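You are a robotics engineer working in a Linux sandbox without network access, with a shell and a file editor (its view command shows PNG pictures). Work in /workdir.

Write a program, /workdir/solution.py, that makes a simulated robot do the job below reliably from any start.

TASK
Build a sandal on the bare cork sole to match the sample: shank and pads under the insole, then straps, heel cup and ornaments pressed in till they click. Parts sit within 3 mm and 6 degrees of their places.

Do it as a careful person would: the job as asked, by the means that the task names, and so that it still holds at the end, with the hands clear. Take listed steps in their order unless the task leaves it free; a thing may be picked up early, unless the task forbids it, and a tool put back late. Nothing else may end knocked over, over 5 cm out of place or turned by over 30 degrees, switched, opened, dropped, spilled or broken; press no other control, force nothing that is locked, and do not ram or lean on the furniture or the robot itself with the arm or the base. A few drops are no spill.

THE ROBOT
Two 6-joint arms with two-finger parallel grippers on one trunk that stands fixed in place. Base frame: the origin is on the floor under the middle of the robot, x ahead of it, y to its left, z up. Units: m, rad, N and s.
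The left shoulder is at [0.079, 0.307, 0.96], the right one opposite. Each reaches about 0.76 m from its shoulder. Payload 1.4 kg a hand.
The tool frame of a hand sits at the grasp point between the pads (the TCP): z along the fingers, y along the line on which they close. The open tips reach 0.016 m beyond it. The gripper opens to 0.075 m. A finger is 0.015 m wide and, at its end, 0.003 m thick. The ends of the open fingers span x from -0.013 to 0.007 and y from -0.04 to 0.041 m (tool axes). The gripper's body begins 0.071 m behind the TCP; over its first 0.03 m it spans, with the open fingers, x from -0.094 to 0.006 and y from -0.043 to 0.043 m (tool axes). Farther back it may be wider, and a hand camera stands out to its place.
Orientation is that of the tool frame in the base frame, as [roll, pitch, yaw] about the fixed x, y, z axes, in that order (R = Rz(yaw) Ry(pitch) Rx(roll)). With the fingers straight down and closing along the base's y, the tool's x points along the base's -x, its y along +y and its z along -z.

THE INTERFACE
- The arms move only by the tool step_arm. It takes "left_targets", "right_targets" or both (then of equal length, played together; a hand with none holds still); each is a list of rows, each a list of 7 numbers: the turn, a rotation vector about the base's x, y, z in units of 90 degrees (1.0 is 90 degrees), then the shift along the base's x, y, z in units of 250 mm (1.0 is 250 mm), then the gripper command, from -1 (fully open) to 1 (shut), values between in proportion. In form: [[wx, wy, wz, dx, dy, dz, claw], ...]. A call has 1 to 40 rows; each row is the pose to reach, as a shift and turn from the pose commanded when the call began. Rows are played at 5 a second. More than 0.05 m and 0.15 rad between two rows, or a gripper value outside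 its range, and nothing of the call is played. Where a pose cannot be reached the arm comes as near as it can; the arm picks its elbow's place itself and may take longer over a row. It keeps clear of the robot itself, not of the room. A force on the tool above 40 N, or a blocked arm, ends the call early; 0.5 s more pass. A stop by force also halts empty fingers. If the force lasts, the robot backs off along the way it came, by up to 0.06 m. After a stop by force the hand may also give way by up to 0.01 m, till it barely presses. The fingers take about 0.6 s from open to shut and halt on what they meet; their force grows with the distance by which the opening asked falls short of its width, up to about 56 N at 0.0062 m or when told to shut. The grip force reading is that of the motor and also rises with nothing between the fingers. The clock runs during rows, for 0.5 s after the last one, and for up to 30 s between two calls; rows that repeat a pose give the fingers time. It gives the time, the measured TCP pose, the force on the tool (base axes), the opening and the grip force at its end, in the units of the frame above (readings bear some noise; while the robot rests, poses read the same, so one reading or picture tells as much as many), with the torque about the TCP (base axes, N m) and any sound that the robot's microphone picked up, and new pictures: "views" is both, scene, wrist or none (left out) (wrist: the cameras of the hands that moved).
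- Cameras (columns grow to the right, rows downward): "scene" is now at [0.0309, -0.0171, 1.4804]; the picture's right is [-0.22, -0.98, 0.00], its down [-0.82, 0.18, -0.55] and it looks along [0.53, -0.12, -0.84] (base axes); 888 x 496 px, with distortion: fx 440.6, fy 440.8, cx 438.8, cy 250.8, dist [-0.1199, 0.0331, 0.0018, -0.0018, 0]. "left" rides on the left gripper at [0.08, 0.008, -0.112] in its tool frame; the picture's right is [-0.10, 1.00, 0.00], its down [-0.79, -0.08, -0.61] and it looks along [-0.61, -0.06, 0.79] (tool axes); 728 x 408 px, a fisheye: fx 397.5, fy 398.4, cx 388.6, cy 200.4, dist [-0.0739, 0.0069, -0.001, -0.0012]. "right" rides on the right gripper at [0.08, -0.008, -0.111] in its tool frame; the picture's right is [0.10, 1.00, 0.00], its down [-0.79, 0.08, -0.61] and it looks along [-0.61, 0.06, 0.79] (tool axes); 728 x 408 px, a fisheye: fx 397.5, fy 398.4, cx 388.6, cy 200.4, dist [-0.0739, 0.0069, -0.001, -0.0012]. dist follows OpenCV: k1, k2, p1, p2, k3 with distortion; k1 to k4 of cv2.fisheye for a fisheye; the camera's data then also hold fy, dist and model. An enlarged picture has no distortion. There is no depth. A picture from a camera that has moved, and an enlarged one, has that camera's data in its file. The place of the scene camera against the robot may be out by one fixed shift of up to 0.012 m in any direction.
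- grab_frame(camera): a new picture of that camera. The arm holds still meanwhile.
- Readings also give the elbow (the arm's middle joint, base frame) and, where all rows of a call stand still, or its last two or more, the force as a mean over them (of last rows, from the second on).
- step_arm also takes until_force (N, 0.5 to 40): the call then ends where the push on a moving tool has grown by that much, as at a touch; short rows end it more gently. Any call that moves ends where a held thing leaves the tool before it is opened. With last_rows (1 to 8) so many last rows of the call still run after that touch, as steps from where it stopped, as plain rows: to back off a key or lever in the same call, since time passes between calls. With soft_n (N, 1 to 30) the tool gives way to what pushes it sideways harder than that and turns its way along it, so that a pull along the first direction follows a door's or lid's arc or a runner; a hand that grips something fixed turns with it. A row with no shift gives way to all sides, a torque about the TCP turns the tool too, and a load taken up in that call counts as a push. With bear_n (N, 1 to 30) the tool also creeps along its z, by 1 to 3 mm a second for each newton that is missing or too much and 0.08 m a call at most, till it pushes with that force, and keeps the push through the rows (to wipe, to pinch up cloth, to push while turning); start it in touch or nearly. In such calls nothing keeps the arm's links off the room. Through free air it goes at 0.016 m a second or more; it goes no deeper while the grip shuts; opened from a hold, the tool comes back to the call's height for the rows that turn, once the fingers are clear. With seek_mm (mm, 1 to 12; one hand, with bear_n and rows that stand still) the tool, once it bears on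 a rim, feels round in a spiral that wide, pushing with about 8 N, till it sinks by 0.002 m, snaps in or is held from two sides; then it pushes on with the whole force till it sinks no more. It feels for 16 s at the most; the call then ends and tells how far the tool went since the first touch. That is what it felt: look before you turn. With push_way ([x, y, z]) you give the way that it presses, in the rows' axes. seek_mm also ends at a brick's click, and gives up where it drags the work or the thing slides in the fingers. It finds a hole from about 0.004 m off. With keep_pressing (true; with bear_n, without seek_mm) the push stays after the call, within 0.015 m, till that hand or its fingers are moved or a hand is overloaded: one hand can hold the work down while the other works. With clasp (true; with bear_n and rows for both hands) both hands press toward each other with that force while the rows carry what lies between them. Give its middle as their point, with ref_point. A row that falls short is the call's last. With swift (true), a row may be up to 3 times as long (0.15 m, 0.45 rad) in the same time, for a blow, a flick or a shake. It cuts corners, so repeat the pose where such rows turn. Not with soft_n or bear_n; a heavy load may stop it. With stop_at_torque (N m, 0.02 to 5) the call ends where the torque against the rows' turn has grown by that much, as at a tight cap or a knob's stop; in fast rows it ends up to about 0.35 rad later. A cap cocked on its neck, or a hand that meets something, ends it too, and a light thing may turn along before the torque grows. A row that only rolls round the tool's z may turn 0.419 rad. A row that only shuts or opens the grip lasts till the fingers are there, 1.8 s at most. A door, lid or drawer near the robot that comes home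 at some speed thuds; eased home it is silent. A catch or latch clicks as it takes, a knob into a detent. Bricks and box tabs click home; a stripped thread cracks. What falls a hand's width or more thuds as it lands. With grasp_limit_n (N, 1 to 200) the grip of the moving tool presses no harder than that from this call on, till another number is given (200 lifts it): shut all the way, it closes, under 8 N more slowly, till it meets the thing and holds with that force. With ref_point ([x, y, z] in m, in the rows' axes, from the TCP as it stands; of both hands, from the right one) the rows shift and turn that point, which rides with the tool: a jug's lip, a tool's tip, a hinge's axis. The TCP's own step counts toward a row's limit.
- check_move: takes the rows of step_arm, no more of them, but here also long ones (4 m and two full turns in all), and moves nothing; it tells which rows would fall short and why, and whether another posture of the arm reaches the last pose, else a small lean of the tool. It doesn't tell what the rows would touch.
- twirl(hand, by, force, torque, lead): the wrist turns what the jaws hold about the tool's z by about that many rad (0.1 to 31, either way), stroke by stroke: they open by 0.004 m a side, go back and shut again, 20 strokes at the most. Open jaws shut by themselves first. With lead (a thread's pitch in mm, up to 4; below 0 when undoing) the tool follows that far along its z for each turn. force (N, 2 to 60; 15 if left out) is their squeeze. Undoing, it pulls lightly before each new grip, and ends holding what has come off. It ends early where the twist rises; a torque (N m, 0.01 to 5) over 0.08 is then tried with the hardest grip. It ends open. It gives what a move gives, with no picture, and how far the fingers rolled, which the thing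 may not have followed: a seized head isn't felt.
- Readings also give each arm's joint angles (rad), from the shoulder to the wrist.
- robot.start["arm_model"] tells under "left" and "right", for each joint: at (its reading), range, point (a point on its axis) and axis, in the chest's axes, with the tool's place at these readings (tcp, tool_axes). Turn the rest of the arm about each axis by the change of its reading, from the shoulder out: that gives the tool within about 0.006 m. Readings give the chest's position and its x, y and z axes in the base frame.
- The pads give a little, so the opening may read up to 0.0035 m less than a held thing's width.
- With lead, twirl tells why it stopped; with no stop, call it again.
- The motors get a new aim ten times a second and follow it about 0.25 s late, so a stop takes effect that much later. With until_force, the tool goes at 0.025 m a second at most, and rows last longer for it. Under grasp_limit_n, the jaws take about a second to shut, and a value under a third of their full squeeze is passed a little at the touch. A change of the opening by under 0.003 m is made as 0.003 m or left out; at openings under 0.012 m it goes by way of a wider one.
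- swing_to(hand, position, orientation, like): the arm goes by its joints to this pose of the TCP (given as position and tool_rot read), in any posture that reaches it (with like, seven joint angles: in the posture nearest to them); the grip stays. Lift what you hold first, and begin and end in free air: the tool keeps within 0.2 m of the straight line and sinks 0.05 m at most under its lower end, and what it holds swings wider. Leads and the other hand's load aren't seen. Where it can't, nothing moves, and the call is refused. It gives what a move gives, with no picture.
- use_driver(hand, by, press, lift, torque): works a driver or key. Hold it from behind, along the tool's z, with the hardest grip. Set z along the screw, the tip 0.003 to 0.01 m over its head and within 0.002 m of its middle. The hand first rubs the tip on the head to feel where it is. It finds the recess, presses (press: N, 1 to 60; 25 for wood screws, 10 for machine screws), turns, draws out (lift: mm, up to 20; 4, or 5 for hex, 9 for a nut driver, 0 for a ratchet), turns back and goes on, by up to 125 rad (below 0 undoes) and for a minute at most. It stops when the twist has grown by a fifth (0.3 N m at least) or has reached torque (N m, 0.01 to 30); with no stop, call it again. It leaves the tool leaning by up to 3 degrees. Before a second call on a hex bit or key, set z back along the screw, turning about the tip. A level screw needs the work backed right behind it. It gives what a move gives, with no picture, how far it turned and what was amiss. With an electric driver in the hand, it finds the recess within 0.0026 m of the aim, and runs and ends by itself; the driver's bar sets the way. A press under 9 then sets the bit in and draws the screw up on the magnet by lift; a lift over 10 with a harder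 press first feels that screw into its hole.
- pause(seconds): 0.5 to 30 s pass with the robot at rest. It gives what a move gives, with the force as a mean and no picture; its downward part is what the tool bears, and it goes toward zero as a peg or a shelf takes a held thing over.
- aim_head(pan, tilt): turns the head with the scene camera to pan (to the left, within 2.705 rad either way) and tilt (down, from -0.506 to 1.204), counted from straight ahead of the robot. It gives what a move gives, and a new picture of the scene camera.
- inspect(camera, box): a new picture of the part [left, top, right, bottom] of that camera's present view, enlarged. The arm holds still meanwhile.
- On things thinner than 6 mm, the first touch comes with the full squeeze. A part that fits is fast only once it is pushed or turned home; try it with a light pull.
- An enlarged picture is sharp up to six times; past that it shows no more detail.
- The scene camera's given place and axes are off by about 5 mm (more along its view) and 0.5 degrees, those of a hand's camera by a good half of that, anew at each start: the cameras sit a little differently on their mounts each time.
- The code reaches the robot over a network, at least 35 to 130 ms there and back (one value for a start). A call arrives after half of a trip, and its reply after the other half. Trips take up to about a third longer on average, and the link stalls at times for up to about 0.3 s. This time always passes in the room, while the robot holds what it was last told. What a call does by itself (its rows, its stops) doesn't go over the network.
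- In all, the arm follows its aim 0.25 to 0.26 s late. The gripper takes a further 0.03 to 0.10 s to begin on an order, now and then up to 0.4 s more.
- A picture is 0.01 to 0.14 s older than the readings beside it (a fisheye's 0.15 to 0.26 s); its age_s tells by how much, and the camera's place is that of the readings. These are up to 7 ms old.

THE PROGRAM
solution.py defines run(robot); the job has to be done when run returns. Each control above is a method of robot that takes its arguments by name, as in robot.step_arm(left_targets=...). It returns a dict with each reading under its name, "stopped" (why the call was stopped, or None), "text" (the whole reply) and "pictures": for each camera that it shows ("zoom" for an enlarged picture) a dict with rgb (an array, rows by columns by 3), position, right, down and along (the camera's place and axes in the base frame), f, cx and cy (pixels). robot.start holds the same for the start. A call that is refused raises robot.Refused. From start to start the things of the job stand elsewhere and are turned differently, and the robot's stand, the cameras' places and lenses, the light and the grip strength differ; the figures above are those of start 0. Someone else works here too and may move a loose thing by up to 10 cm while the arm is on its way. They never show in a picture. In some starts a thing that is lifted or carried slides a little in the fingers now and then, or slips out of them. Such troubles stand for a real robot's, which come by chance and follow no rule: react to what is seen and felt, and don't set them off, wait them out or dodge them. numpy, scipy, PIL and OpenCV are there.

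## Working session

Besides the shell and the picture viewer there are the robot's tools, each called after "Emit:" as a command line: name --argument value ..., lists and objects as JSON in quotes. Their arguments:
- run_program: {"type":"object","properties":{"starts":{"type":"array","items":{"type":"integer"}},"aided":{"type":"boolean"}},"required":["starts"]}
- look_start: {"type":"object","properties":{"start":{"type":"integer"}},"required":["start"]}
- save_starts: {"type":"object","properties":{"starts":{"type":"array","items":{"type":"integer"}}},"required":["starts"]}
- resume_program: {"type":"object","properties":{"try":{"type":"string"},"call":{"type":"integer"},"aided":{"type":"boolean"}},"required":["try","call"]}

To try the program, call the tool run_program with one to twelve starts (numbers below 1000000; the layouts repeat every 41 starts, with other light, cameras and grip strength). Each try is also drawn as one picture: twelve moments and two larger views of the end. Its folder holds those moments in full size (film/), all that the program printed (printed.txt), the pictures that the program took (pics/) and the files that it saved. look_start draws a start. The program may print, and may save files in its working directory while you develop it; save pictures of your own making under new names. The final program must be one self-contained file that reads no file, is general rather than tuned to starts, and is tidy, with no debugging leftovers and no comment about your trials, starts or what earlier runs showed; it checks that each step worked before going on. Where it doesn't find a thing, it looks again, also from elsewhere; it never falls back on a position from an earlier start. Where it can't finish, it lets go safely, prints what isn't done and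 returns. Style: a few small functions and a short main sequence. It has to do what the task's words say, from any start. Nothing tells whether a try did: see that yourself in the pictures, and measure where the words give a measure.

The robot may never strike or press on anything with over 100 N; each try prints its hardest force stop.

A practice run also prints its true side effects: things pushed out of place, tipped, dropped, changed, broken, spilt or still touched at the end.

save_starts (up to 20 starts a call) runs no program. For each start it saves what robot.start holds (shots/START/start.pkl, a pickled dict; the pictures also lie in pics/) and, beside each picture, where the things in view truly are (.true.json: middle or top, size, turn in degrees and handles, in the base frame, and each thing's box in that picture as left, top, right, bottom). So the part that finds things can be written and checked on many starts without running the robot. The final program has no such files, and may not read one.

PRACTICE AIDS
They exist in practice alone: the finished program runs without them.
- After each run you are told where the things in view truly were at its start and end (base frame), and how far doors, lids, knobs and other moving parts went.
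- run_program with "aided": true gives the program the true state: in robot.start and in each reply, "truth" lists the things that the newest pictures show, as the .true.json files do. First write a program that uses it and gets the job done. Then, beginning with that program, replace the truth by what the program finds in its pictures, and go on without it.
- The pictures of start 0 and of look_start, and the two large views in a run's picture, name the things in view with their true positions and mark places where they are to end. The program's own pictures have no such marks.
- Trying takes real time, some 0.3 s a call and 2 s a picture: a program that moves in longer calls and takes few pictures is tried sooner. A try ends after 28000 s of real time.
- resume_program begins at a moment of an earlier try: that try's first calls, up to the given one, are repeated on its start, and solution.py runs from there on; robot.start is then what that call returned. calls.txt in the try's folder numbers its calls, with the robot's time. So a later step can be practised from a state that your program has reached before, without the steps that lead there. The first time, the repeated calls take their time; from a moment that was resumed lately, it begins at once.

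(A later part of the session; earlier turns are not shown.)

```bash
cd /workdir; cat src/40_find.py src/50_arm.py
```

```text
# ---------------------------------------------------------------- finding things on the table

TABLE_Z, TABLE_SIZE = 0.74, np.array([0.42, 1.2])
TILTS = {"shank": (0,), "toe strap": (0, 90), "wide strap": (0, 90), "instep strap": (0, 90), "heel cup": (0, 90),
         "small stud": (0, 42, 90, 180), "large stud": (0, 31, 90, 180), "buckle": (0, 180)}
SUPPORTS = {"shank": ("block", 0.012), "insole": ("rest", 0.014), "buckle": ("stand", 0.018)}
STUDS = ("small stud", "large stud")
ROUND = ("heel pad", *STUDS)
SEARCH_ORDER = (("sole",), ("sample",), ("insole", "buckle", "shank", "heel pad", "forefoot pad", "sign"), ("stand",),
                ("heel cup", *ARCHES), ("large stud", "small stud"))
REVERSIBLE = ("shank", "forefoot pad", "buckle", *ARCHES)
PROPS = [np.eye(3), *turn(0, [-0.45, 0.45]), *turn(1, [-0.45, 0.45])]


def lying(name, tilt, x=0.0, y=0.0, yaw=0.0, level=0.0, prop=PROPS[0]):
    """Pose of a thing that rests, tilted by so many degrees and perhaps propped up, with its middle over (x, y)."""
    solid, R = SOLIDS[name], prop @ turn(0, np.radians(tilt))
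    base = np.r_[(R @ solid.middle)[:2], (solid.points @ R[2]).min()]
    return pose(turn(2, yaw), [x, y, TABLE_Z + level]) @ pose(R, -base)


def middle_of(name, T):
    return apply(T, SOLIDS[name].middle[None])[..., 0, :]


def top_of(name, T):
    """The middle of a part's upper face."""
    points = SOLIDS[name].skin[0]
    return (T @ shift(0, 0, points[np.hypot(*points.T[:2]) < 0.003, 2].max()))[:3, 3]


def settled(name, T):
    """The resting pose that is nearest to T."""
    x, y, z = middle_of(name, T)
    tilt = np.degrees(np.arccos(np.clip(T[2, 2], -1, 1)))
    tilt = min(TILTS.get(name, (0,)), key=lambda t: abs(t - tilt))
    yaw = np.arctan2(T[1, 0], T[0, 0]) if tilt % 180 == 0 else np.arctan2(T[0, 2], -T[1, 2])
    return min((lying(name, tilt, x, y, yaw, level) for level in levels_of(name)), key=lambda P: abs(middle_of(name, P)[2] - z))


def perched(name, T):
    """Whether a part lies on or against another thing."""
    heights = np.sort(apply(np.array([T, settled(name, T)]), SOLIDS[name].points)[..., 2])
    return name in SEATS and np.abs(heights[0] - heights[1]).max() > 0.007


def unseated(name, T, seat_pose):
    """The farthest that a point of the part lies from its place; a round part may be turned."""
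    off = gap(T, seat_pose) * [1, 1, 1, 1, 1, name not in ROUND]
    return np.linalg.norm(off[:3] + np.cross(off[3:], SOLIDS[name].points @ T[:3, :3].T), axis=1).max()


def twins_of(name):
    """Turns that leave a part looking the same."""
    count = 24 if name in ROUND else 2 if name in REVERSIBLE else 1
    return pose(turn(2, np.arange(count) * 2 * np.pi / count))


def levels_of(name):
    return (SUPPORTS[name][1], 0.0) if name in SUPPORTS else (0.0,)


def yaws_of(name, tilt, step):
    if name in ROUND and tilt % 180 == 0:
        return np.zeros(1)
    return np.arange(0, np.pi if name in REVERSIBLE and tilt % 180 == 0 else 2 * np.pi, np.radians(step))


def top_view(shots, size=0.0006):
    """One picture, looking straight down, from several that were taken from the same place."""
    first = Picture(shots[0])
    eye, R = first.T[:3, 3], np.array([[0, -1, 0], [-1, 0, 0], [0, 0, -1.0]])
    f, centre = (eye[2] - TABLE_Z) / size, (np.array([0.9, 0.92]) - eye[1::-1]) / size
    rgb = np.zeros((int(0.82 / size), int(1.7 / size), 3), np.uint8)
    back = np.linalg.inv([[f, 0, centre[0] - 0.5], [0, f, centre[1] - 0.5], [0, 0, 1]])
    for p in map(Picture, shots):
        warp = np.array([[p.f, 0, p.centre[0]], [0, p.f, p.centre[1]], [0, 0, 1]]) @ p.T[:3, :3].T @ R @ back
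        cv2.warpPerspective(p.rgb, warp, rgb.shape[1::-1], rgb, cv2.INTER_LINEAR | cv2.WARP_INVERSE_MAP,
                            cv2.BORDER_TRANSPARENT)
    return Picture({"rgb": rgb, "f": f, "cx": centre[0], "cy": centre[1]}, pose(R, eye))


def ground(picture, pixels, height=TABLE_Z):
    """Where the rays of these pixels come down to that height."""
    rays = np.concatenate([(pixels - picture.centre) / picture.f, np.ones(pixels.shape[:-1] + (1,))], -1)
    rays = rays @ picture.T[:3, :3].T
    return picture.T[:3, 3] + rays * (height - picture.T[2, 3]) / np.minimum(rays[..., 2:], -1e-3)


def find_table(view):
    """Near right and far left corner of the table's top."""
    step = 0.004
    grid = np.stack(np.meshgrid(np.arange(0.1, 0.92, step), np.arange(-0.9, 1.0, step), [TABLE_Z], indexing="ij"), -1)[:, :, 0]
    tones = view.read(view.pixels(grid), 1.5)
    central = (np.abs(grid[..., 0] - 0.48) < 0.1) & (np.abs(grid[..., 1]) < 0.4)
    off = np.linalg.norm((tones - np.median(tones[central], axis=0)) * [0.2, 1, 1], axis=-1)
    deep, wide = np.rint(TABLE_SIZE / step).astype(int)
    weights = np.repeat([-4, 0, 1, 4], [8, 3, deep - 8, 8])[:, None] * np.ones(wide)
    sums = cv2.matchTemplate(np.exp(-(off / 0.06) ** 2).astype(np.float32), weights.astype(np.float32), cv2.TM_CCORR)
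    row, column = np.unravel_index(sums.argmax(), sums.shape)
    light = np.median(tones[:, column:column + wide, 0], axis=1)
    near_far = np.clip(row + 11 + deep + np.arange(-4, 12), 0, len(light) - 1)
    shadow = near_far[(light - ndimage.median_filter(light, 7))[near_far].argmin()]
    corner = np.array([grid[shadow, 0, 0] - step - TABLE_SIZE[0], grid[0, column, 1]])
    return np.array([corner, corner + TABLE_SIZE])


class Finder:
    """Finds resting things in one picture by their colours, and checks them by their edges."""

    def __init__(self, picture, table, known=()):
        self.picture, self.others, self.close = picture, [], bool(known)
        self.shrink = max(1, round(0.0012 * picture.f / (picture.T[2, 3] - TABLE_Z)))
        tones = picture.tones(0.8)[::self.shrink, ::self.shrink]
        spots = ground(picture, np.indices(tones.shape[1::-1]).T * self.shrink)[..., :2]
        self.on_table = ((spots > table[0]) & (spots < table[1])).all(-1)
        self.open = ((spots > table[0]) & (spots < table[1] + [0.07, 0.02])).all(-1)
        self.shown, self.level = np.full(self.open.shape, TABLE, np.uint8), np.zeros(self.open.shape)
        for solid, T in known:
            self.explain(solid, T)
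        self.tones, self.unlike = tones - np.median(tones[self.on_table & self.open], axis=0), {}
        if self.close:
            near = {m: ndimage.binary_dilation(self.shown == m, iterations=3) for m in np.unique(self.shown)}
            expected = np.any([where & ((self.match(m) > 0.55) | (m == FINGER)) for m, where in near.items()], 0)
            self.open |= ndimage.binary_dilation(self.shown != TABLE, iterations=2) & ~expected

    def match(self, material):
        """How much each pixel is like this material: 1 if alike, 0 if no more so than the table."""
        if material not in self.unlike:
            weights = np.array([0.6 if material in (BLACK, CARD) else 0.25, 1, 1], np.float32)
            apart = np.linalg.norm(TONES[material] * weights) if material not in (TABLE, MIRROR) else np.float32(1e-6)
            self.unlike[material] = np.linalg.norm((self.tones - TONES[material]) * weights, axis=-1) / apart
        return np.clip(1.3 * (1 - self.unlike[material]), 0, 1)

    def pattern(self, solid, T, cells=26):
        """Pixels of a grid over the solid and the material that each shows, and pixels all round it."""
        pixels = self.picture.pixels(apply(T, solid.points))
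        pitch = np.ptp(pixels, axis=0).prod() ** 0.5 / cells
        grid = np.stack(np.meshgrid(*map(np.arange, pixels.min(0) - 3 * pitch, pixels.max(0) + 3 * pitch, [pitch] * 2)), -1)
        rays = (grid.reshape(-1, 2) - self.picture.centre) / self.picture.f
        face = solid.hit(inv(self.picture.T) @ T, rays)[1].reshape(grid.shape[:2])
        ring = ndimage.binary_dilation(face >= 0, iterations=3) & ~ndimage.binary_dilation(face >= 0)
        return grid[face >= 0] / self.shrink, solid.material[face[face >= 0]], grid[ring] / self.shrink

    def poses_at(self, name, peak):
        """Poses in which a thing may lie at this place in the picture."""
        level = self.level[tuple(slice(max(0, i - 6), i + 7) for i in peak)].max() * self.close
        tilts = TILTS.get(name, (0,)) if self.close or name not in CARRIERS else (0,)
        for tilt, prop in itertools.product(tilts, PROPS if level and name in (*UPPERS, "shank") else PROPS[:1]):
            height = middle_of(name, lying(name, tilt, level=level or levels_of(name)[0], prop=prop))[2]
            x, y, _ = ground(self.picture, peak[::-1] * self.shrink, height)
            yield from (lying(name, tilt, x, y, yaw, level or levels_of(name)[0], prop) for yaw in yaws_of(name, tilt, 12))

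    def guesses(self, name, solid):
        """Likely poses of a thing, by colour alone, each with its score."""
        centre = ground(self.picture, np.argwhere(self.on_table).mean(0)[::-1] * self.shrink)
        shares = np.bincount(self.pattern(solid, lying(name, 0, *centre[:2]))[1])
        radius = solid.radius * self.picture.f / (self.picture.T[2, 3] - TABLE_Z) / self.shrink
        maps = {m: cv2.GaussianBlur(self.match(m) * self.open, (0, 0), radius / 25) for m in np.unique(solid.material)}
        own = np.max([maps[m] for m in np.flatnonzero(shares > 0.15 * shares.sum())], axis=0)
        heat = cv2.GaussianBlur(own * self.on_table, (0, 0), radius / 2.5)
        peaks = np.argwhere((heat == ndimage.maximum_filter(heat, int(radius) + 1)) & (heat > 0.03))
        steps = np.linspace(-0.6, 0.6, 17) * radius
        shifts = np.stack(np.meshgrid(steps, steps), -1).reshape(-1, 1, 2)
        for peak in sorted(peaks, key=lambda p: -heat[tuple(p)])[:3 if self.close else 5]:
            for T in self.poses_at(name, peak):
                inside, materials, ring = self.pattern(solid, T)
                score = sum(sample(maps[m], inside[materials == m] + shifts).sum(1) for m in np.unique(materials))
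                score = (score - 0.7 * sample(own, ring + shifts).sum(1)) / len(inside)
                middle = middle_of(name, T)
                spot = ground(self.picture, (peak[::-1] + shifts[score.argmax(), 0]) * self.shrink, middle[2])
                yield score.max(), shift(spot - middle) @ T

    def check(self, name, solid, guess):
        height, lean = (0.01, 0.2) if perched(name, guess) else (0.002, 0.01)
        prior = belief(guess, shift(middle_of(name, guess)), [0.01, 0.01, height, lean, lean, 0.2])
        return Fit([(self.picture, self.others)], solid, guess, prior, (12, 8, 5, 3), count=250)

    def find(self, name, solid):
        """A score from 0 to 1 and the best pose for a thing."""
        guesses = sorted(self.guesses(name, solid), key=lambda guess: -guess[0])[:12 if self.close else 5]
        fits = [(min(1, score / 0.5), self.check(name, solid, T)) for score, T in guesses]
        return max(((share * fit.quality * (fit.seen > 60), fit.T) for share, fit in fits), key=lambda f: f[0], default=(0, None))

    def search(self, solids, last):
        """Poses of those things that the picture shows: first those that are where they were, then the large and plain."""
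        fits = {name: self.check(name, solid, last[name]) for name, solid in solids.items() if name in last}
        poses = {name: fit.T for name, fit in fits.items() if fit.quality > 0.65}
        for name, T in poses.items():
            self.explain(solids[name], T)
        for group in SEARCH_ORDER:
            found = {name: self.find(name, solids[name]) for name in group if name in solids and name not in poses}
            while found and max(score for score, _ in found.values()) > (0.58 if self.close else 0.4):
                name = max(found, key=lambda n: found[n][0])
                poses[name] = found.pop(name)[1]
                self.explain(solids[name], poses[name])
                for other, (_, T) in found.items():
                    if T is not None and np.linalg.norm(middle_of(other, T) - middle_of(name, poses[name])) < 0.05:
                        found[other] = self.find(other, solids[other])
            for name in set(found) & set(last) - set(SEATS):
                self.explain(solids[name], last[name])
        return poses

    def explain(self, solid, T):
        """Leaves the pixels of a thing that was found out of further searches, and notes what they should show."""
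        self.others.append((solid, T))
        points, materials = apply(T, solid.skin[0]), solid.skin[1]
        order = np.argsort(-points @ self.picture.T[:3, 2])
        order = order[self.picture.shows(points[order], self.shrink)]
        where = tuple(np.rint(self.picture.pixels(points[order]) / self.shrink).astype(int).T[::-1])
        self.shown[where], self.level[where] = materials[order], (points[order, 2] - TABLE_Z) * (materials[order] != FINGER)
        self.open &= cv2.dilate(self.shown, np.ones((4, 4), np.uint8)) == TABLE


# ---------------------------------------------------------------- the arms

UPPER_ARM, FOREARM, FOREARM_BEND, WRIST = 0.264, np.hypot(0.245, 0.06), np.arctan2(0.06, 0.245), 0.074
WRIST_TO_TCP = np.array([0.044, 0, 0.1663])
JOINT_LIMITS = np.array([[-1.7, -1.536, 0.035, -1.536, -1.536, -2.059], [1.7, 2.059, 3.054, 1.536, 1.536, 2.059]])
LAGS = np.outer([-1, 1], [5, 15, 10, 8, 8, 6]) * 1e-3
STIFFNESS = np.array([80, 80, 80, 10, 10, 10.0])
TUCKED = np.array([0, -0.55, 2.0, 1.5, 0, 0])
OPEN = 75


class Trouble(Exception):
    """A step did not go as planned."""


class Missing(Trouble):
    """A thing was looked for everywhere in vain."""


MISHAPS = (Trouble, ValueError, IndexError, cv2.error)


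class Arm:
    """Joints: base yaw, shoulder, elbow, wrist pitch, wrist yaw and roll."""

    def __init__(self, side):
        self.side, self.outward = side, 1 if side == "left" else -1
        self.base = np.array([0.06, 0.3 * self.outward, 0.96])

    def chain(self, joints):
        """The tool's pose, and a point on each joint's axis, and those axes."""
        yaw, shoulder, elbow, pitch, swing, roll = np.moveaxis(joints, -1, 0)
        heading, slope = turn(2, yaw), shoulder + elbow - np.pi / 2
        rises = np.stack([0 * yaw, np.pi / 2 - shoulder, FOREARM_BEND - slope, -slope - pitch], -1)[..., None]
        links = (np.cos(rises) * heading[..., None, :, 0] + np.sin(rises) * UP) * [[0.02], [UPPER_ARM], [FOREARM], [WRIST]]
        points = self.base + np.concatenate([0 * links[..., :1, :], links, 0 * links[..., :1, :]], -2).cumsum(-2)
        pitched = heading @ turn(1, slope + pitch)
        R = pitched @ turn(2, swing) @ turn(0, roll) @ turn(1, np.pi / 2)
        axes = np.stack([heading[..., 2], *[heading[..., 1]] * 3, pitched[..., 2], R[..., 2]], -2)
        return pose(R, points[..., 5, :] + R @ WRIST_TO_TCP), points, axes

    def forward(self, joints):
        return self.chain(joints)[0]

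    def jacobian(self, joints, point):
        _, points, axes = self.chain(joints)
        return np.c_[np.cross(axes, point - points), axes].T

    def inverse(self, T):
        """Joints for a pose of the tool, and by how much they keep from their limits and the elbow from being straight."""
        R = T[..., :3, :3]
        x, y, z = np.moveaxis(T[..., :3, 3] - R @ WRIST_TO_TCP - self.base, -1, 0)
        yaw = np.arctan2(y, x)
        M = turn(2, -yaw) @ R @ turn(1, -np.pi / 2)
        down = np.arctan2(-M[..., 2, 0], M[..., 0, 0])
        r, z = np.hypot(x, y) - 0.02 - WRIST * np.cos(down), z + WRIST * np.sin(down)
        d = np.hypot(r, z)
        shoulder = np.arctan2(r, z) - np.arccos(np.clip((UPPER_ARM ** 2 + d ** 2 - FOREARM ** 2) / (2 * UPPER_ARM * d), -1, 1))
        slope = FOREARM_BEND - np.arctan2(z - UPPER_ARM * np.cos(shoulder), r - UPPER_ARM * np.sin(shoulder))
        joints = np.stack([yaw, shoulder, slope - shoulder + np.pi / 2, down - slope,
                           np.arcsin(np.clip(M[..., 1, 0], -1, 1)), np.arctan2(-M[..., 1, 2], M[..., 1, 1])], -1)
        room = np.minimum(joints - JOINT_LIMITS[0], JOINT_LIMITS[1] - joints).min(-1)
        return joints, np.minimum(room, joints[..., 2] - FOREARM_BEND - 0.27)


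class Rig:
    """The robot's controls, with the latest readings kept."""

    def __init__(self, robot):
        self.robot, self.readings, self.snaps = robot, dict(robot.start), 0

    def __call__(self, control, **arguments):
        try:
            reply = getattr(self.robot, control)(**arguments)
        except self.robot.Refused as refusal:
            raise Trouble(f"the robot refused: {refusal}") from refusal
        self.readings.update(reply)
        self.snaps += "snap" in reply.get("heard", "")
        return reply


class Hand(Arm):
    """Moves one arm. Its joints truly stand at their readings plus offsets, which its camera finds."""

    def __init__(self, rig, side):
        super().__init__(side)
        self.rig, self.offsets, self.opening = rig, np.zeros(6), OPEN
        self.aim, self.lags = self.joints, LAGS
        self.held = self.grasp = self.hold = self.origin = None
        self.tried, self.failed = [], []
        self.lens = rig.readings["pictures"][side]
        self.mount = inv(self.read_pose) @ Picture(self.lens).T

    def reading(self, name):
        return self.rig.readings[f"{self.side}_{name}"]

    @property
    def width(self):
        return self.reading("width") / MM

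    @property
    def read_pose(self):
        return pose(Rotation.from_euler("xyz", self.reading("tool_rot")).as_matrix(), self.reading("position"))

    @property
    def joints(self):
        yaw, shoulder, _, elbow, pitch, swing, roll = self.reading("joint angles")
        rough = np.array([-yaw * self.outward, shoulder, elbow, pitch, (swing - np.pi / 2) * self.outward, -roll * self.outward])
        T, weights = self.forward(rough), np.repeat([7, 0.7], 3)
        A = self.jacobian(rough, T[:3, 3]) * weights[:, None]
        return rough + self.offsets + np.linalg.solve(A.T @ A + np.eye(6), A.T @ (weights * gap(self.read_pose, T)))

    @property
    def tool(self):
        return self.forward(self.joints)

    def synchronise(self):
        """Makes the commanded pose a known one."""
        T = self.read_pose
        self.rig("swing_to", hand=self.side, position=T[:3, 3].tolist(), orientation=list(self.reading("tool_rot")))
        self.aim = self.inverse(T)[0]

    def play(self, path, **options):
        """Commands these joint positions, one a row; tells whether the call ran to its end."""
        for first in range(0, len(path), 20):
            aims = np.clip(np.array(path[first:first + 20]) - self.offsets, *JOINT_LIMITS)
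            start, claw = self.forward(self.aim), 1 - 2 * self.opening / OPEN
            steps = [gap(T, start) for T in self.forward(aims)]
            rows = [np.r_[d[3:] / (np.pi / 2), d[:3] / 0.25, claw].tolist() for d in steps]
            if stop := self.rig("step_arm", **{f"{self.side}_targets": rows}, **options)["stopped"]:
                self.aim = self.joints - self.offsets
                if "left the tool" in stop:
                    raise Trouble("it slipped out of the fingers")
                return False
            self.aim = aims[-1]
        return True

    def rows_to(self, corners, pace):
        """Joint positions along straight lines from the present aim through these, at most pace metres apart."""
        path = [self.aim + self.offsets]
        for corner in corners:
            line = np.linspace(path[-1], corner, 21)
            steps = np.array([gap(a, b) for a, b in itertools.pairwise(self.forward(line))])
            size = np.maximum(np.linalg.norm(steps[:, :3], axis=1), np.linalg.norm(steps[:, 3:], axis=1) * 0.32).max()
            path += list(np.linspace(path[-1], corner, int(20 * size / pace) + 2)[1:])
        return path[1:]

    def go(self, *corners, pace=0.04, free=True):
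        """Moves through these joint positions, aiming past the last for a moment by as much as the joints trail."""
        sense = np.clip((corners[-1] - (corners[-2] if len(corners) > 1 else self.joints)) / 0.001, -1, 1)
        shares = (1 + np.outer([-1, 1], sense)) / 2
        path = self.rows_to([*corners[:-1], corners[-1] + (shares * self.lags).sum(0)], pace)
        if not self.play(path + path[-1:] * 2 + [corners[-1] + self.lags.mean(0)]):
            raise Trouble("the arm was stopped")
        short = (corners[-1] - self.joints) * np.abs(sense) * free
        if np.abs(short).max() > 0.08:
            self.play(self.rows_to([self.joints - 0.3 * short], pace))
            raise Trouble("the arm is held up")
        self.lags = np.clip(self.lags + (0.3 + 0.4 * shares) * short, LAGS - 0.014, LAGS + 0.014)

    def reach(self, *tools, free=True):
        """Moves the tool through these poses nearby."""
        self.go(*self.inverse(np.array(tools))[0], pace=0.01 if free else 0.004, free=free)

    def grip(self, opening, **options):
        self.opening = opening
        return self.play([self.aim + self.offsets] * 2, **options)

    def push(self, tool, point, force, rows=2):
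        """Aims so far past a pose of the tool that it bears with this force on a point."""
        joints = self.inverse(tool)[0]
        aim = joints + self.lags.mean(0) + np.array(force) @ self.jacobian(joints, point)[:3] / STIFFNESS
        self.play(list(np.linspace(self.aim + self.offsets, aim, rows + 1)[1:]) + [aim] * 2)

    def look(self, points):
        """An enlarged picture that takes in these points, as far as they lie in the clear part of the view."""
        eye = self.tool @ self.mount
        pixels = np.clip(raw_pixels(self.lens, apply(inv(eye), points)), (120, 15), (660, 300))
        low, high = pixels.min(0) - 14, pixels.max(0) + 14
        side = np.clip((high - low).max(), 130, 400)
        corner = np.clip((low + high - side) / 2, 0, np.array(self.lens["rgb"].shape[1::-1]) - side)
        shot = self.rig("inspect", camera=self.side, box=np.r_[corner, corner + side].astype(int).tolist())["pictures"]["zoom"]
        return Picture(shot, eye)
```

```bash
cd /workdir; cat src/60_plan.py src/70_bench.py
```

```text
# ---------------------------------------------------------------- planning

LEANS, STANDOFF = range(-50, 51, 10), 0.035
SIGHT_LINE = np.linspace((80, 0, -112), (45, 0, -35), 4) * MM


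@functools.lru_cache(maxsize=80)
def hand_balls(opening):
    """Balls (x, y, z, radius) that stand for the gripper, in the tool frame."""
    depths = np.r_[16:-24:-4, -24:-63:-9.5]
    front, back, inner, outer = (np.interp(-depths, -np.array(FINGER_RINGS)[:, 0], v) for v in np.array(FINGER_RINGS).T[1:])
    edges = [(front, outer), (back, np.minimum(outer, inner + 3)), ((front + back) / 2, outer / 2 + 1)]
    balls = [np.c_[x, side * (opening / 2 + y), depths, (16 - depths) / 20] for x, y in edges for side in (-1, 1)]
    balls.append(np.c_[tips(opening) / MM, np.zeros(4)])
    balls.append([(-92, side * (opening / 2 + y), -54, 2) for side in (-1, 1) for y in (4, 16, 28)])
    balls.append([(x, y, -75, 12) for x in (-88, -44, 0) for y in np.linspace(-1, 1, 5) * max(35, opening / 2 + 15)])
    balls.append([(85, 0, -115, 23), (45, 0, -115, 24), (-44, 0, -115, 38), (-44, 0, -155, 38)])
    return np.concatenate(balls) * MM


class Room:
    """Distances to the things on the table, to the wall, to the furniture beside the table and to the robot's plate."""
    CELL, LAYERS = 0.002, 80

    def __init__(self, table, things):
        self.table, self.corner = table, np.r_[table[0] - 0.04, TABLE_Z]
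        heights = np.zeros(((TABLE_SIZE + 0.08) / self.CELL).astype(int))
        for solid, T in things:
            points = (apply(T, solid.skin[0]) - self.corner) / self.CELL
            cells = np.clip(np.rint(points[:, :2]).astype(int), 0, np.array(heights.shape) - 1)
            np.maximum.at(heights, tuple(cells.T), points[:, 2] - 1)
        layers = [np.full(heights.shape, 0.06, np.float32)]
        for k in range(self.LAYERS):
            across = (cv2.distanceTransform((heights <= k).astype(np.uint8), cv2.DIST_L2, 3) - 0.5) * self.CELL
            layers.append(np.minimum(across, layers[-1] + 0.8 * self.CELL))
        self.field = np.stack(layers[1:], -1)

    def distance(self, points):
        x, y, z = np.moveaxis(points, -1, 0)
        cells = np.clip(np.rint((points - self.corner) / self.CELL).astype(int), 0, np.array(self.field.shape) - 1)
        things = self.field[tuple(np.moveaxis(cells, -1, 0))] + np.maximum(z - TABLE_Z - self.LAYERS * self.CELL, 0)
        inside = np.minimum(y - self.table[0, 1], self.table[1, 1] - y)
        beside = np.minimum(np.max([inside + 0.06, z - 0.975, 0.13 - x], 0), np.max([inside + 0.12, z - 1.25, 0.23 - x], 0))
        plate = np.hypot(np.maximum(x - 0.16, 0), np.maximum(np.abs(z - 0.84) - 0.045, 0)) - 0.002
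        return np.min([things, beside, self.table[1, 0] - x, plate], 0)

    def clearance(self, arm, joints, balls):
        """Least distance of an arm from everything, and its least height over the table."""
        T, points, axes = arm.chain(joints)
        links = np.stack([points[:, 2], points[:, 2:4].mean(1), points[:, 3], points[:, 4] + 0.062 * axes[:, 4],
                          points[:, 4] - 0.04 * axes[:, 4]], 1)
        centres = np.concatenate([apply(T, balls[:, :3]), links], 1).astype(np.float32)
        radii = np.r_[balls[:, 3], 0.055, 0.05, 0.05, 0.04, 0.04]
        return (self.distance(centres) - radii).min(1), (centres[..., 2] - radii).min(1) - TABLE_Z


class Grasp:
    """A way to hold a part: the tool's pose in the part's frame, and the width between the fingers (mm)."""

    def __init__(self, name, flip, centre, axis, lean, ahead=-UP, spare=5, floor=None, wall=False, pinch=None, cost=0.0,
                 final=True):
        self.cost, self.final, self.width = cost, final, np.inf
        for _ in range(4 if wall else 1):
            y = unit(np.array(axis, float))
            z = Rotation.from_rotvec(y * np.radians(lean)).apply(unit(ahead - y * (y @ ahead)))
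            R = np.c_[np.cross(y, z) * flip, y * flip, z]
            self.T = pose(R, (np.array(centre) - 13 * z) * MM)
            if floor is not None:
                self.T[2, 3] += floor * MM - apply(self.T, tips(0))[:, 2].min()
            held = self.between(name, 20 if wall else 80)
            if len(held) < 12:
                return
            if wall:
                normal = R @ np.linalg.svd(held - held.mean(0), full_matrices=False)[2][2]
                axis = normal * np.sign(normal @ y)
        low, high = held[:, 1].min(), held[:, 1].max()
        if pinch is not None:
            off = abs(apply(self.T, held[held[:, 1] > high - 0.3] * MM)[:, 1].mean() / MM - pinch)
            if off > 2:
                return
        self.T, self.away = self.T @ shift(0, (low + high) / 2 * MM, 0), unit(-z - 2 * ahead) @ R
        if held[:, 2].min() > -50 and (high - low < 8.5 or not wall):
            self.width, self.opening = high - low, round(min(OPEN, high - low + 2 * spare))

    def entries(self, askew):
        """Poses of the tool in which to shut the fingers: a thin part turns into line when it is pinched askew."""
        angles = np.array([-0.42, -0.21, 0.21, 0.42]) * min(1, 10 / self.width)
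        turns = np.r_[turn(0, angles), turn(2, angles)] if askew else np.eye(3)[None]
        return self.T @ shift(0, 0, 0.013) @ pose(turns) @ shift(0, 0, -0.013)

    def between(self, name, reach):
        """Points of the part (mm, tool frame) that lie in the fingers' way."""
        x, y, z = points = apply(inv(self.T), SOLIDS[name].skin[0]).T / MM
        rings = np.array(FINGER_RINGS)
        back, outer = (np.interp(-z, -rings[:, 0], rings[:, k]) for k in (2, 4))
        return points.T[(z < 17) & (x < 7.5) & (x > np.minimum(back, -7.5)) & (np.abs(y) < reach / 2 + outer)]


def strap_grasps(name):
    """From above by the edges; by the wall while it lies on an edge; and by a leg, aslant, to stand it up."""
    (line, normals), edge = arch_of(name), SLOTS[name][3] / 2 + 3
    yield from (dict(centre=(0, 0, line[:, 1].max() - 5), axis=(0, 1, 0), lean=lean, spare=4) for lean in LEANS)
    legs = [(0, z, slant) for z in (11, 13, 17, 24, 32) for slant in (43, 47, 51, 53) if z < 0.5 * line[:, 1].max()]
    walls = [(i, line[i, 1], slant) for i in np.linspace(1, len(line) // 2, 5).astype(int) for slant in (-30, -15, 0, 15, 30)]
    for (i, z, slant), side in itertools.product(legs + walls, (1, -1)):
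        yield dict(centre=(line[i, 0], side * (edge - (edge / 2 - 3 if slant > 30 else 9)), z), lean=side * slant, wall=True,
                   axis=(normals[i, 0], 0, normals[i, 1]), ahead=np.array([0, -side, 0]), spare=6, final=False)


def cup_grasps(_):
    """Across both sides, where a press bears on all tabs alike; across the front, to stand it up; or by the rim."""
    for y, lean in itertools.product((11, 14, 17, 20), LEANS):
        yield dict(centre=(0, y, 38), axis=(1, 0, 0), lean=lean, pinch=CUP_MIDDLE)
    for lean in (*range(-45, 46, 15), -60, -75, -90, -105, -120):
        yield dict(centre=(0, 35, 24), axis=(1, 0, 0), lean=lean, final=False)
    wall = curve(mirrored(CUP_WALL), 29)
    for i, lean in itertools.product((2, 5, 8, 11, 14, 17, 20, 23, 26), range(-75, 76, 15)):
        yield dict(centre=wall[i] - 8 * UP, axis=(*normals_of(wall)[i], 0), lean=lean, spare=4, wall=True, cost=2,
                   final=7 < i < 21)


def round_grasps(name):
    """With the lowest corner of the pads at the middle; and from all sides, for a stud that has fallen over."""
    for lean in range(0, 56, 5):
        c, s = np.cos(np.radians(lean)), np.sin(np.radians(lean))
        aside = 7.7 * c - 4.2 * s - np.interp(lean, (0, 15, 30, 55), (7.7, 3.7, 1.8, -1))
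        yield dict(centre=(0, aside, 0), axis=(1, 0, 0), lean=lean, floor=5.3 if name in STUDS else 3.3)
    for lean, corner in itertools.product(range(0, 181, 15) if name in STUDS else (), (-5.3, 5.3)):
        centre = turn(0, np.radians(lean)) @ (0, corner, 1.5) + 8 * UP
        yield dict(centre=centre, axis=(1, 0, 0), lean=lean, cost=0.5, final=False)


def flat_grasps(name):
    """Square to the part's sides; or askew, where there is no other way to reach it."""
    centre, floor, axes = {"shank": ((0, 0, 0), 1.5, (0,)), "forefoot pad": ((0, 0, 0), 3.3, (90, 0, 35, -35)),
                           "insole": ((-2, -18, 0), -4.5, (1.7,)), "buckle": ((0, 0, 0), 2.8, (90, 0, 65, -65))}[name]
    for (rank, yaw), lean in itertools.product(enumerate(axes), (-57, *LEANS, 57)):
        yield dict(centre=centre, axis=turn(2, np.radians(yaw))[:, 0], lean=lean, floor=floor, cost=1.5 * rank, final=rank < 2)
    if name == "shank":
        for y, slope, lean in itertools.product((-27, 27), (-30, -20, -10, 10, 20, 30), (-25, 0, 25)):
            yield dict(centre=(0, y, 1), axis=turn(1, np.radians(slope))[:, 0], lean=lean, cost=abs(slope) / 10, final=False)
    elif name == "insole":
        for lean in range(-20, 21, 5):
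            yield dict(centre=centre, axis=(1, 0.03, 0), lean=lean, floor=0.6, cost=2 + abs(lean) / 5)
        for slope, lean in itertools.product((-12, -6, 6, 12), (-20, 0, 20)):
            yield dict(centre=(-2, -18, -abs(slope) / 2), axis=(1, 0.03, np.radians(slope)), lean=lean, cost=3, final=False)


@functools.cache
def grasps_of(name):
    ways = strap_grasps if name in ARCHES else cup_grasps if name in UPPERS else round_grasps if name in ROUND else flat_grasps
    grasps = [Grasp(name, flip, **way) for way in ways(name) for flip in (1, -1)]
    return [grasp for grasp in grasps if grasp.width < OPEN - 4]


def grazing(name, grasp):
    """Cost of seeing the part and its seat from a low angle; infinite for a grasp that cannot seat it."""
    steepness = unit((grasp.T @ [*SIGHT_LINE[0], 1])[:3] - grasp.T[:3, 3])[2]
    return max(0, 0.6 - steepness) * (30 if name == "insole" else 10) if grasp.final else np.inf


def posture_costs(arm, room, tools, opening):
    """Cost of bringing the tool to each of these poses; infinite where that cannot be done."""
    costs, can = np.full(len(tools), np.inf), np.flatnonzero(tools[:, 2, 2] < -0.5)
    joints, play = arm.inverse(tools[can])
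    can, joints, play = (v[play > 0.06] for v in (can, joints, play))
    hover, hover_play = arm.inverse(backed(tools[can], STANDOFF + 0.005))
    play = np.min([play, hover_play, arm.inverse(raised(tools[can], 0.02))[1]], 0)
    can, joints, hover, play = (v[play > 0.04] for v in (can, joints, hover, play))
    if len(can):
        free, height = room.clearance(arm, joints, hand_balls(opening))
        free = np.minimum(free, room.clearance(arm, hover, hand_balls(opening)[-4:])[0])
        cramped = 0.006 / np.maximum(free, 2e-4) - 5000 * np.minimum(free, 0) + 0.001 / np.maximum(height, 1e-4)
        strained = 4 * (1 + tools[can, 2, 2]) + 0.08 / play + np.interp(joints[:, 2], (0.5, 0.9, 1.25), (6, 1, 0))
        blinkered = 3 * np.clip(1 - room.distance(apply(tools[can], SIGHT_LINE)).min(1) / 0.035, 0, 1)
        costs[can] = np.where((free > -0.004) & (height > 0.0005), cramped + strained + blinkered, np.inf)
    return costs


def laid_down(name, poses, grip, opening):
    """Resting poses of a held part, leant and lifted just enough for the hand to clear the table, and what that costs."""
    _, first, kind = np.unique(poses[:, 2].round(4) + 0.0, axis=0, return_index=True, return_inverse=True)
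    leans, balls = np.radians([0, -3, 3, -6, 6, -9, 9]), hand_balls(opening)
    turns = grip @ pose(turn(1, leans)) @ inv(grip)
    ways = poses[first, None] @ turns
    bottom = apply(ways, SOLIDS[name].points)[..., 2].min(-1)
    drop = np.maximum(bottom + 0.0015 - (apply(ways @ grip, balls[:, :3])[..., 2] - balls[:, 3]).min(-1), 0)
    costs = np.where(drop < 0.015, 25 * np.abs(leans) + 0.7 * drop / MM, np.inf)
    best = (kind.ravel(), costs.argmin(1)[kind.ravel()])
    return pose(p=np.outer((TABLE_Z - bottom + drop)[best], UP)) @ poses @ turns[best[1]], costs[best]


def grasp_costs(arms, room, name, poses):
    """Costs by arm, grasp and pose of the part."""
    return np.array([[g.cost + posture_costs(arm, room, poses @ g.T, g.opening) for g in grasps_of(name)] for arm in arms])


def stop_costs(arms, room, name, poses):
    """Costs of putting the part down, and of taking it up, by arm, grasp and resting pose."""
    costs = np.full((2, len(arms), len(grasps_of(name)), len(poses)), np.inf, np.float32)
    for (a, arm), (g, grasp) in itertools.product(enumerate(arms), enumerate(grasps_of(name))):
        laid, awkward = laid_down(name, poses, grasp.T, grasp.opening)
        can = np.isfinite(awkward)
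        costs[:, a, g, can] = grasp.cost + awkward[can] + posture_costs(arm, room, laid[can] @ grasp.T, grasp.opening)
        costs[1, a, g, awkward > 0.65] = np.inf
    return costs


def free_places(name, room, tilts):
    """Resting poses on free spots of the table, for a part to be put down and taken anew."""
    (x0, y0), (x1, y1) = room.table
    spots = np.array([(x, y, TABLE_Z) for x in np.arange(max(x0 + 0.06, 0.26), min(x1 - 0.07, 0.58), 0.01)
                      for y in np.arange(max(y0 + 0.12, -0.5), min(y1 - 0.12, 0.5), 0.01)])
    free = room.distance(spots) - min(SOLIDS[name].radius, 0.042)
    merit, chosen = np.where(free > 0.008, np.minimum(free, 0.04), 0), []
    while merit.max() > 0 and len(chosen) < 36:
        chosen.append(spots[merit.argmax()])
        merit[np.linalg.norm(spots - chosen[-1], axis=1) < 0.055] = 0
    poses = [lying(name, tilt, x, y, yaw) for x, y, _ in chosen for tilt in tilts for yaw in yaws_of(name, tilt, 20)]
    poses = np.reshape(poses, (-1, 4, 4))
    points = apply(poses, few(SOLIDS[name].skin[0]))
    return poses[(room.distance(points).min(1) > 0.008) & ((points[..., :2] > room.table[0]) & (points[..., :2] < room.table[1])).all((1, 2))]


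class Plan:
    """What the rest of a part's way to its seat costs, by arm and grasp, directly or by way of stops on the table."""

    def __init__(self, arms, name, T, seat_pose, room):
        self.arms, self.name, self.room, self.twins = arms, name, room, twins_of(name)
        self.tilts = (0, 90) if name in UPPERS or name in STUDS and T[2, 2] < -0.3 else (0,)
        self.stops = self.onward = None
        self.seats = shift(0, 0, 0.012 if name in INLAYS else 0.005) @ seat_pose @ self.twins
        self.ahead = 2 * grasp_costs(arms, room, name, self.seats).min(2) + [grazing(name, g) for g in grasps_of(name)]

    def consider_stops(self):
        """Works out in which poses the part can be put down, and the cost from each onward."""
        if self.stops is None:
            places, twins = free_places(self.name, self.room, self.tilts), self.twins[::max(1, len(self.twins) // 12)]
            self.stops = (places[:, None] @ twins).reshape(-1, 4, 4)
            down, up = stop_costs(self.arms, self.room, self.name, self.stops)
            for _ in range(3):
                onward = (up + self.ahead[..., None]).min((0, 1)).reshape(-1, len(twins)).min(1)
                self.onward = 6 + np.repeat(onward, len(twins))
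                self.ahead = np.minimum(self.ahead, (down + self.onward).min(2, initial=np.inf))
< truncated lines 247-284 >
...  away = np.abs(arm.inverse(poses @ grip)[0] - arm.joints).max(-1)
            costs = posture_costs(arm, self.room, poses @ grip, opening) + awkward + self.onward + 0.3 * away
            if costs.min(initial=np.inf) < direct.min():
                return poses[costs.argmin()], False
        if np.isinf(direct.min()):
            raise Trouble(f"there is no place for the {self.name}")
        return self.seats[direct.argmin()], True


def route(hand, goal, room, load=None):
    """Corners of a short, clear way to these joint positions. A load (points in the tool frame) stays over the table."""
    def lifts(joints):
        raised = [hand.inverse(shift(0, 0, h) @ hand.forward(joints)) for h in (0.03, 0.06, 0.1, 0.15)]
        return [joints] + [u for u, play in raised if play > 0.04]

    def drawn_in(joints, part):
        return joints + part * (TUCKED - joints) * [0, 1, 1, 1, 1, 0]

    start, best = hand.joints, (np.inf, None)
    balls = hand_balls(round(max(hand.width, hand.opening)))
    balls = balls if load is None else np.r_[balls, np.c_[load, np.zeros(len(load))]]
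    for a, b, part in itertools.product(lifts(start), lifts(goal), (0, 0.25, 0.55, 1)):
        corners = np.array([start, a, drawn_in(a, part), drawn_in(b, part), b, goal])
        run = np.r_[0, np.cumsum(np.abs(np.diff(corners, axis=0)) @ [0.4, 0.4, 0.3, 0.2, 0.2, 0.08])]
        if run[-1] < best[0]:
            at = np.linspace(0, run[-1], int(run[-1] / 0.015) + 2)
            path = np.stack([np.interp(at, run, joint) for joint in corners.T], 1)
            free = np.min(room.clearance(hand, path, balls), 0)
            cost = run[-1] + (np.maximum(0.025 - free, 0) ** 2).sum() * 1500 + 10 * (free < min(0.002, free[0], free[-1]) - 0.001).sum()
            if load is not None:
                cost += 2 * np.maximum(room.table[0] + 0.04 - hand.forward(path)[:, :2, 3], 0).sum()
            best = min(best, (cost, [c for c, step in zip(corners[1:], np.diff(run)) if step > 1e-6] or [goal]), key=lambda b: b[0])
    if best[0] > 20:
        raise Trouble("there is no clear way")
    return best[1]


def viewpoints(hand, room, point, near, far, height):
    """Joint positions, at least so high over the table, at which the hand's camera sees this point above the fingers."""
    middle, spread = np.array([0, 0.4, 1.5, 0.7, 0, 0]), np.array([1.4, 0.8, 1.0, 0.75, 0.6, 1.8])
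    joints = middle + spread * np.random.default_rng(0).uniform(-1, 1, (120000, 6))
    local = apply(inv(hand.forward(joints) @ hand.mount), np.array([point]))[:, 0]
    distance = np.linalg.norm(local, axis=1)
    joints = joints[(unit(local) @ unit(np.array([0, -0.17, 1])) > 0.993) & (distance > near) & (distance < far)]
    free, above = room.clearance(hand, joints, hand_balls(OPEN))
    tools = hand.forward(joints)
    return joints[(free > 0.04) & (above > height) & (tools[:, 2, 2] < -0.6) & ((tools @ hand.mount)[:, 2, 2] < -0.6)]


# ---------------------------------------------------------------- the bench

class Bench:
    """The hands, and what is known of where things are."""

    def __init__(self, robot):
        self.rig = Rig(robot)
        self.hands = [Hand(self.rig, side) for side in ("left", "right")]
        self.table, self.poses, self.built = None, {}, ()
        self.correction = np.eye(4)

    def solid(self, name):
        return sandal(self.built) if name == "sole" else SOLIDS[name]

    def things(self, *without):
        return [(self.solid(name), T) for name, T in self.poses.items() if name not in without]

    def room(self, *without):
        sunk = {name: shift(0, 0, -0.002 if name in ("block", "rest", "stand") else 0) @ T for name, T in self.poses.items()}
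        return Room(self.table, [(self.solid(name), T) for name, T in sunk.items() if name not in without])

    def in_view(self, hand, *without):
        """What the hand's camera may see besides these things."""
        near = [(solid, T) for solid, T in self.things(*without) if np.linalg.norm(T[:3, 3] - hand.tool[:3, 3]) < 0.35]
        held = [(SOLIDS[hand.held], hand.tool @ hand.hold)] if hand.held and hand.held not in without else []
        return near + held + [(fingers(round(hand.width, 1)), hand.tool)]

    def park(self, hand):
        goal = TUCKED + [1.1 * hand.outward, 0, 0, 0, 0, 0]
        if np.abs(hand.joints - goal).max() > 0.1:
            hand.go(*(route(hand, goal, self.room()) if self.poses else [np.r_[hand.joints[0], goal[1:]], goal]))

    def travel(self, hand, goal):
        """Takes a hand to these joint positions, with the other out of the way."""
        self.park(self.hands[hand is self.hands[0]])
        load = apply(hand.hold, few(SOLIDS[hand.held].skin[0])) if hand.held else None
        hand.go(*route(hand, goal, self.room(), load))


def overview(bench):
    """The table as seen from straight above, put together from enlarged pictures of the head's camera."""
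    for hand in bench.hands:
        bench.park(hand)
    lens = bench.rig("aim_head", pan=0.0, tilt=1.0)["pictures"]["scene"]
    shots = []
    for xs, ys in itertools.product(((0.12, 0.34), (0.33, 0.57), (0.56, 0.9)), ((-0.72, -0.23), (-0.24, 0.24), (0.23, 0.72))):
        corners = np.array(list(itertools.product(xs, ys, [TABLE_Z])))
        pixels = np.clip(raw_pixels(lens, apply(inv(Picture(lens).T), corners)), 0, lens["rgb"].shape[1::-1])
        box = np.r_[pixels.min(0), pixels.max(0)].astype(int).tolist()
        shots.append(bench.rig("inspect", camera="scene", box=box)["pictures"]["zoom"])
    return top_view(shots)


def loose(bench):
    return [name for name in SEATS if name not in bench.built]


def note(bench, found):
    """Takes down the poses of things that were found, and of the supports that some of them lie on."""
    for name, T in found.items():
        if perched(name, T):
            bench.poses[name] = T
            continue
        bench.poses[name] = T = settled(name, T)
        if name in SUPPORTS and T[2, 3] > TABLE_Z + 0.006 and name != "buckle":
            bench.poses.setdefault(SUPPORTS[name][0], raised(T, -SUPPORTS[name][1]))


def wanted(bench):
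    """The solids of all things that should be on the table."""
    held = [hand.held for hand in bench.hands]
    return {name: bench.solid(name) for name in ("sole", "sample", "stand", "sign", *loose(bench)) if name not in held}


def survey(bench):
    """Finds what the head's camera shows; what has not moved keeps the place that is known for it."""
    view = overview(bench)
    if bench.table is None:
        bench.table = find_table(view)
    back = inv(bench.correction)
    found = Finder(view, bench.table + back[:2, 3]).search(wanted(bench), {name: back @ T for name, T in bench.poses.items()})
    for name, T in found.items():
        T = settled(name, bench.correction @ T)
        if name not in bench.poses or unseated(name, T, bench.poses[name]) > 0.015:
            note(bench, {name: T})


def scan(bench, spot):
    """Looks down on a spot with a hand's camera for things that are missing, also on top of others."""
    room = bench.room()
    ways = [(unit(spot - (hand.forward(joints) @ hand.mount)[:3, 3])[2], hand, joints)
            for hand in bench.hands for joints in viewpoints(hand, room, spot, 0.25, 0.33, 0.12)]
    if ways:
        _, hand, joints = min(ways, key=lambda way: way[0])
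        hand.opening = OPEN
        bench.travel(hand, joints)
        picture = hand.look(spot + level(oblong(0.3, 0.3), 0))
        review(bench, hand, picture, list(bench.poses), 0.025)
        missing = {name: solid for name, solid in wanted(bench).items() if name not in bench.poses}
        found = Finder(picture, bench.table, bench.in_view(hand)).search(missing, {})
        trace("scan", spot * 100, {n: (middle_of(n, T) * 1e3).round() for n, T in found.items()})
        note(bench, found)


def fit_mount(hand, views):
    """Corrects the place of the hand's camera by where it shows the fingers: views are pictures with their openings."""
    T, info = np.eye(4), belief(np.eye(4), hand.mount, [0.002] * 3 + [0.005] * 3)
    for reach in (30, 20, 12, 8, 5, 3, 3):
        H, g = info.copy(), info @ gap(np.eye(4), T)
        for picture, width in views:
            picture = picture.placed(hand.mount)
            outline = Outline(picture, fingers(round(width, 1)), T)
            J, (offset, power) = slopes(picture, outline, T), outline.measure(picture, reach)
            w = np.clip(power / 0.6, 0, 1) ** 2 * ~outline.plain * (outline.points[:, 2] > -0.025) * min(1, outline.spacing / 12)
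            w /= ((1 + (offset / (0.5 * reach)) ** 2) * 0.25 * reach) ** 2
            H, g = H + J.T @ (w[:, None] * J), g + J.T @ (w * offset)
        T = nudged(T, np.linalg.solve(H, g))
    hand.mount = inv(T) @ hand.mount


def fit_offsets(bench, sightings, guess):
    """Joint offsets and the sole's pose that agree with all sightings: hand, joint readings, sole in the camera's frame."""
    def sole(x):
        return shift(*x[12:14], 0) @ guess @ pose(turn(2, x[14]))

    def errors(x):
        offsets = dict(zip(bench.hands, x[:12].reshape(2, 6)))
        gaps = [gap(hand.forward(joints + offsets[hand]) @ hand.mount @ seen, sole(x)) for hand, joints, seen in sightings]
        return np.r_[np.ravel(gaps / np.array([0.001, 0.001, 0.001, 0.005, 0.005, 0.003])), x / np.repeat([0.03, 0.008, 0.02], [12, 2, 1])]

    x = least_squares(errors, np.zeros(15), loss="soft_l1", f_scale=2).x
    bench.hands[0].offsets, bench.hands[1].offsets = x[:12].reshape(2, 6)
    bench.poses["sole"] = sole(x)
    return errors(x)


def calibrate(bench):
    """Each hand looks at the sole and its own fingers from several sides, to learn where it truly is."""
    guess, sightings = bench.poses["sole"], []
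    top = guess @ shift(0, 0, TOP * MM)
    for hand in bench.hands:
        spots = viewpoints(hand, bench.room(), top[:3, 3], 0.2, 0.34, 0.09)
        apart, views = hand.forward(spots)[:, 2, 3].copy(), []
        for opening in (75, 20, 60, 35, 50, 75):
            hand.opening, goal = opening, spots[apart.argmax()]
            apart = np.minimum(apart if views else np.inf, np.linalg.norm((spots - goal) * [1.5, 1, 1, 1, 1, 0.5], axis=1))
            bench.travel(hand, goal)
            points = np.r_[apply(bench.poses["sole"], SOLIDS["sole"].points), apply(hand.tool, fingers(opening).points)]
            picture, T = hand.look(points), bench.poses["sole"]
            others = bench.in_view(hand, "sole")
            start = swung(picture, bench.solid("sole"), T, 0.05, others[-1:])
            fit = Fit([(picture, others[-1:])], bench.solid("sole"), T, belief(T, picture.T, [0.02] * 3 + [0.06] * 3),
                      (30, 24, 16, 12, 8, 5, 3, 3), start, 900)
            views.append((picture, hand.width))
            trace("calibration", hand, picture, bench.solid("sole"), fit, T, others[-1:])
            if fit.quality > 0.5:
                sightings.append((hand, hand.joints - hand.offsets, inv(picture.T) @ fit.T))
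                fit_offsets(bench, sightings, guess)
        fit_mount(hand, views)
        if sum(seen[0] is hand for seen in sightings) < 3:
            raise Trouble("a hand's camera does not make out the sole")
    trace("residuals", fit_offsets(bench, sightings, guess)[:-15].reshape(-1, 6).std(0))
    moved_by = shift(bench.poses["sole"][:3, 3] - guess[:3, 3])
    bench.poses.update({name: moved_by @ T for name, T in bench.poses.items() if name != "sole"})
    bench.table, bench.correction = bench.table + moved_by[:2, 3], moved_by @ bench.correction


def trace(*what):
    pass


def reaches(picture, T, first):
    """Ever shorter distances (pixels) over which to look for edges near a pose, from so many millimetres down."""
    return np.maximum(np.geomspace(first, 0.5, 5) * MM * picture.scale(T[:3, 3]), 3)


def best_fit(fits, enough=0.85):
    """The first of these fits that is good enough, or else the best; a later one has to be clearly better."""
    best = None
    for fit in fits:
        best = fit if best is None or fit.quality > best.quality + 0.05 else best
        if best.quality > enough:
            break
    return best


def refit(bench, hand, picture, name, reach, upset=False):
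    """Fits a thing that lies within reach (metres) of its known place to a hand's picture; it may also have been upset."""
    solid, known, others = bench.solid(name), bench.poses[name], bench.in_view(hand, name)
    middle, eye, aloft = middle_of(name, known), picture.T[:3, 3], perched(name, known)
    height = 0.005 if aloft else 0.002
    weights = np.array([reach, reach, 2 * height]) ** -2

    def fits(T, ranges):
        ray = middle_of(name, swung(picture, solid, T, reach, others[-1:])) - eye
        ray *= (weights * ray) @ (middle_of(name, T) - eye) / ((weights * ray) @ ray)
        roll = 0.15 if aloft else 0.1 if name == "heel cup" or name in CARRIERS and T[2, 2] < 0.95 else 0.012
        prior = belief(T, shift(middle), [0.01, 0.01, height, roll, roll, 0.1])
        for far in ranges:
            start = shift(eye + far * ray - middle_of(name, T)) @ T
            yield Fit([(picture, others)], solid, T, prior, reaches(picture, T, 3.5), start)

    fit = best_fit(fits(known, (1, 0.96, 1.04)))
    if upset and fit.quality < 0.75 and (aloft or name in CARRIERS):
        floor = apply(known, solid.points)[:, 2].min() - TABLE_Z
        poses = [lying(name, tilt, *middle[:2], yaw, floor) for tilt in TILTS[name] for yaw in yaws_of(name, tilt, 20)] \
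            if name in CARRIERS else []
        poses += [shift(middle) @ pose(prop) @ shift(-middle) @ known for prop in PROPS[1:] if aloft]
        fit = max(fit, *(next(fits(T, (1,))) for T in poses), key=lambda f: f.quality + 0.1 * (f is fit))
    trace(name, hand, picture, solid, fit, known, others)
    return fit


def review(bench, hand, picture, names, reach):
    """Corrects the places of those of these things that a hand's picture shows."""
    for name in names:
        middle = middle_of(name, bench.poses[name])
        if name not in ("block", "rest") and picture.shows(middle) and np.linalg.norm(middle - picture.T[:3, 3]) < 0.38:
            fit = refit(bench, hand, picture, name, reach)
            if fit.quality > 0.65 and fit.seen > 100:
                note(bench, {name: fit.T})


def watch(bench, hand, name, reach, wide=False):
    """Looks at a loose part and notes where it is; a wide look notes its neighbours too."""
    points = apply(bench.poses[name], SOLIDS[name].points)
    margin = (0.09 if wide else reach) * np.array([[1, 0, 0], [-1, 0, 0], [0, 1, 0], [0, -1, 0]])
    picture = hand.look((few(points)[:, None] + margin).reshape(-1, 3))
    fit = refit(bench, hand, picture, name, reach, upset=True)
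    if fit.quality < 0.55:
        raise Trouble(f"the {name} is not where it was")
    bench.poses[name] = fit.T
    if wide:
        review(bench, hand, picture, [other for other in bench.poses if other != name], reach)
```

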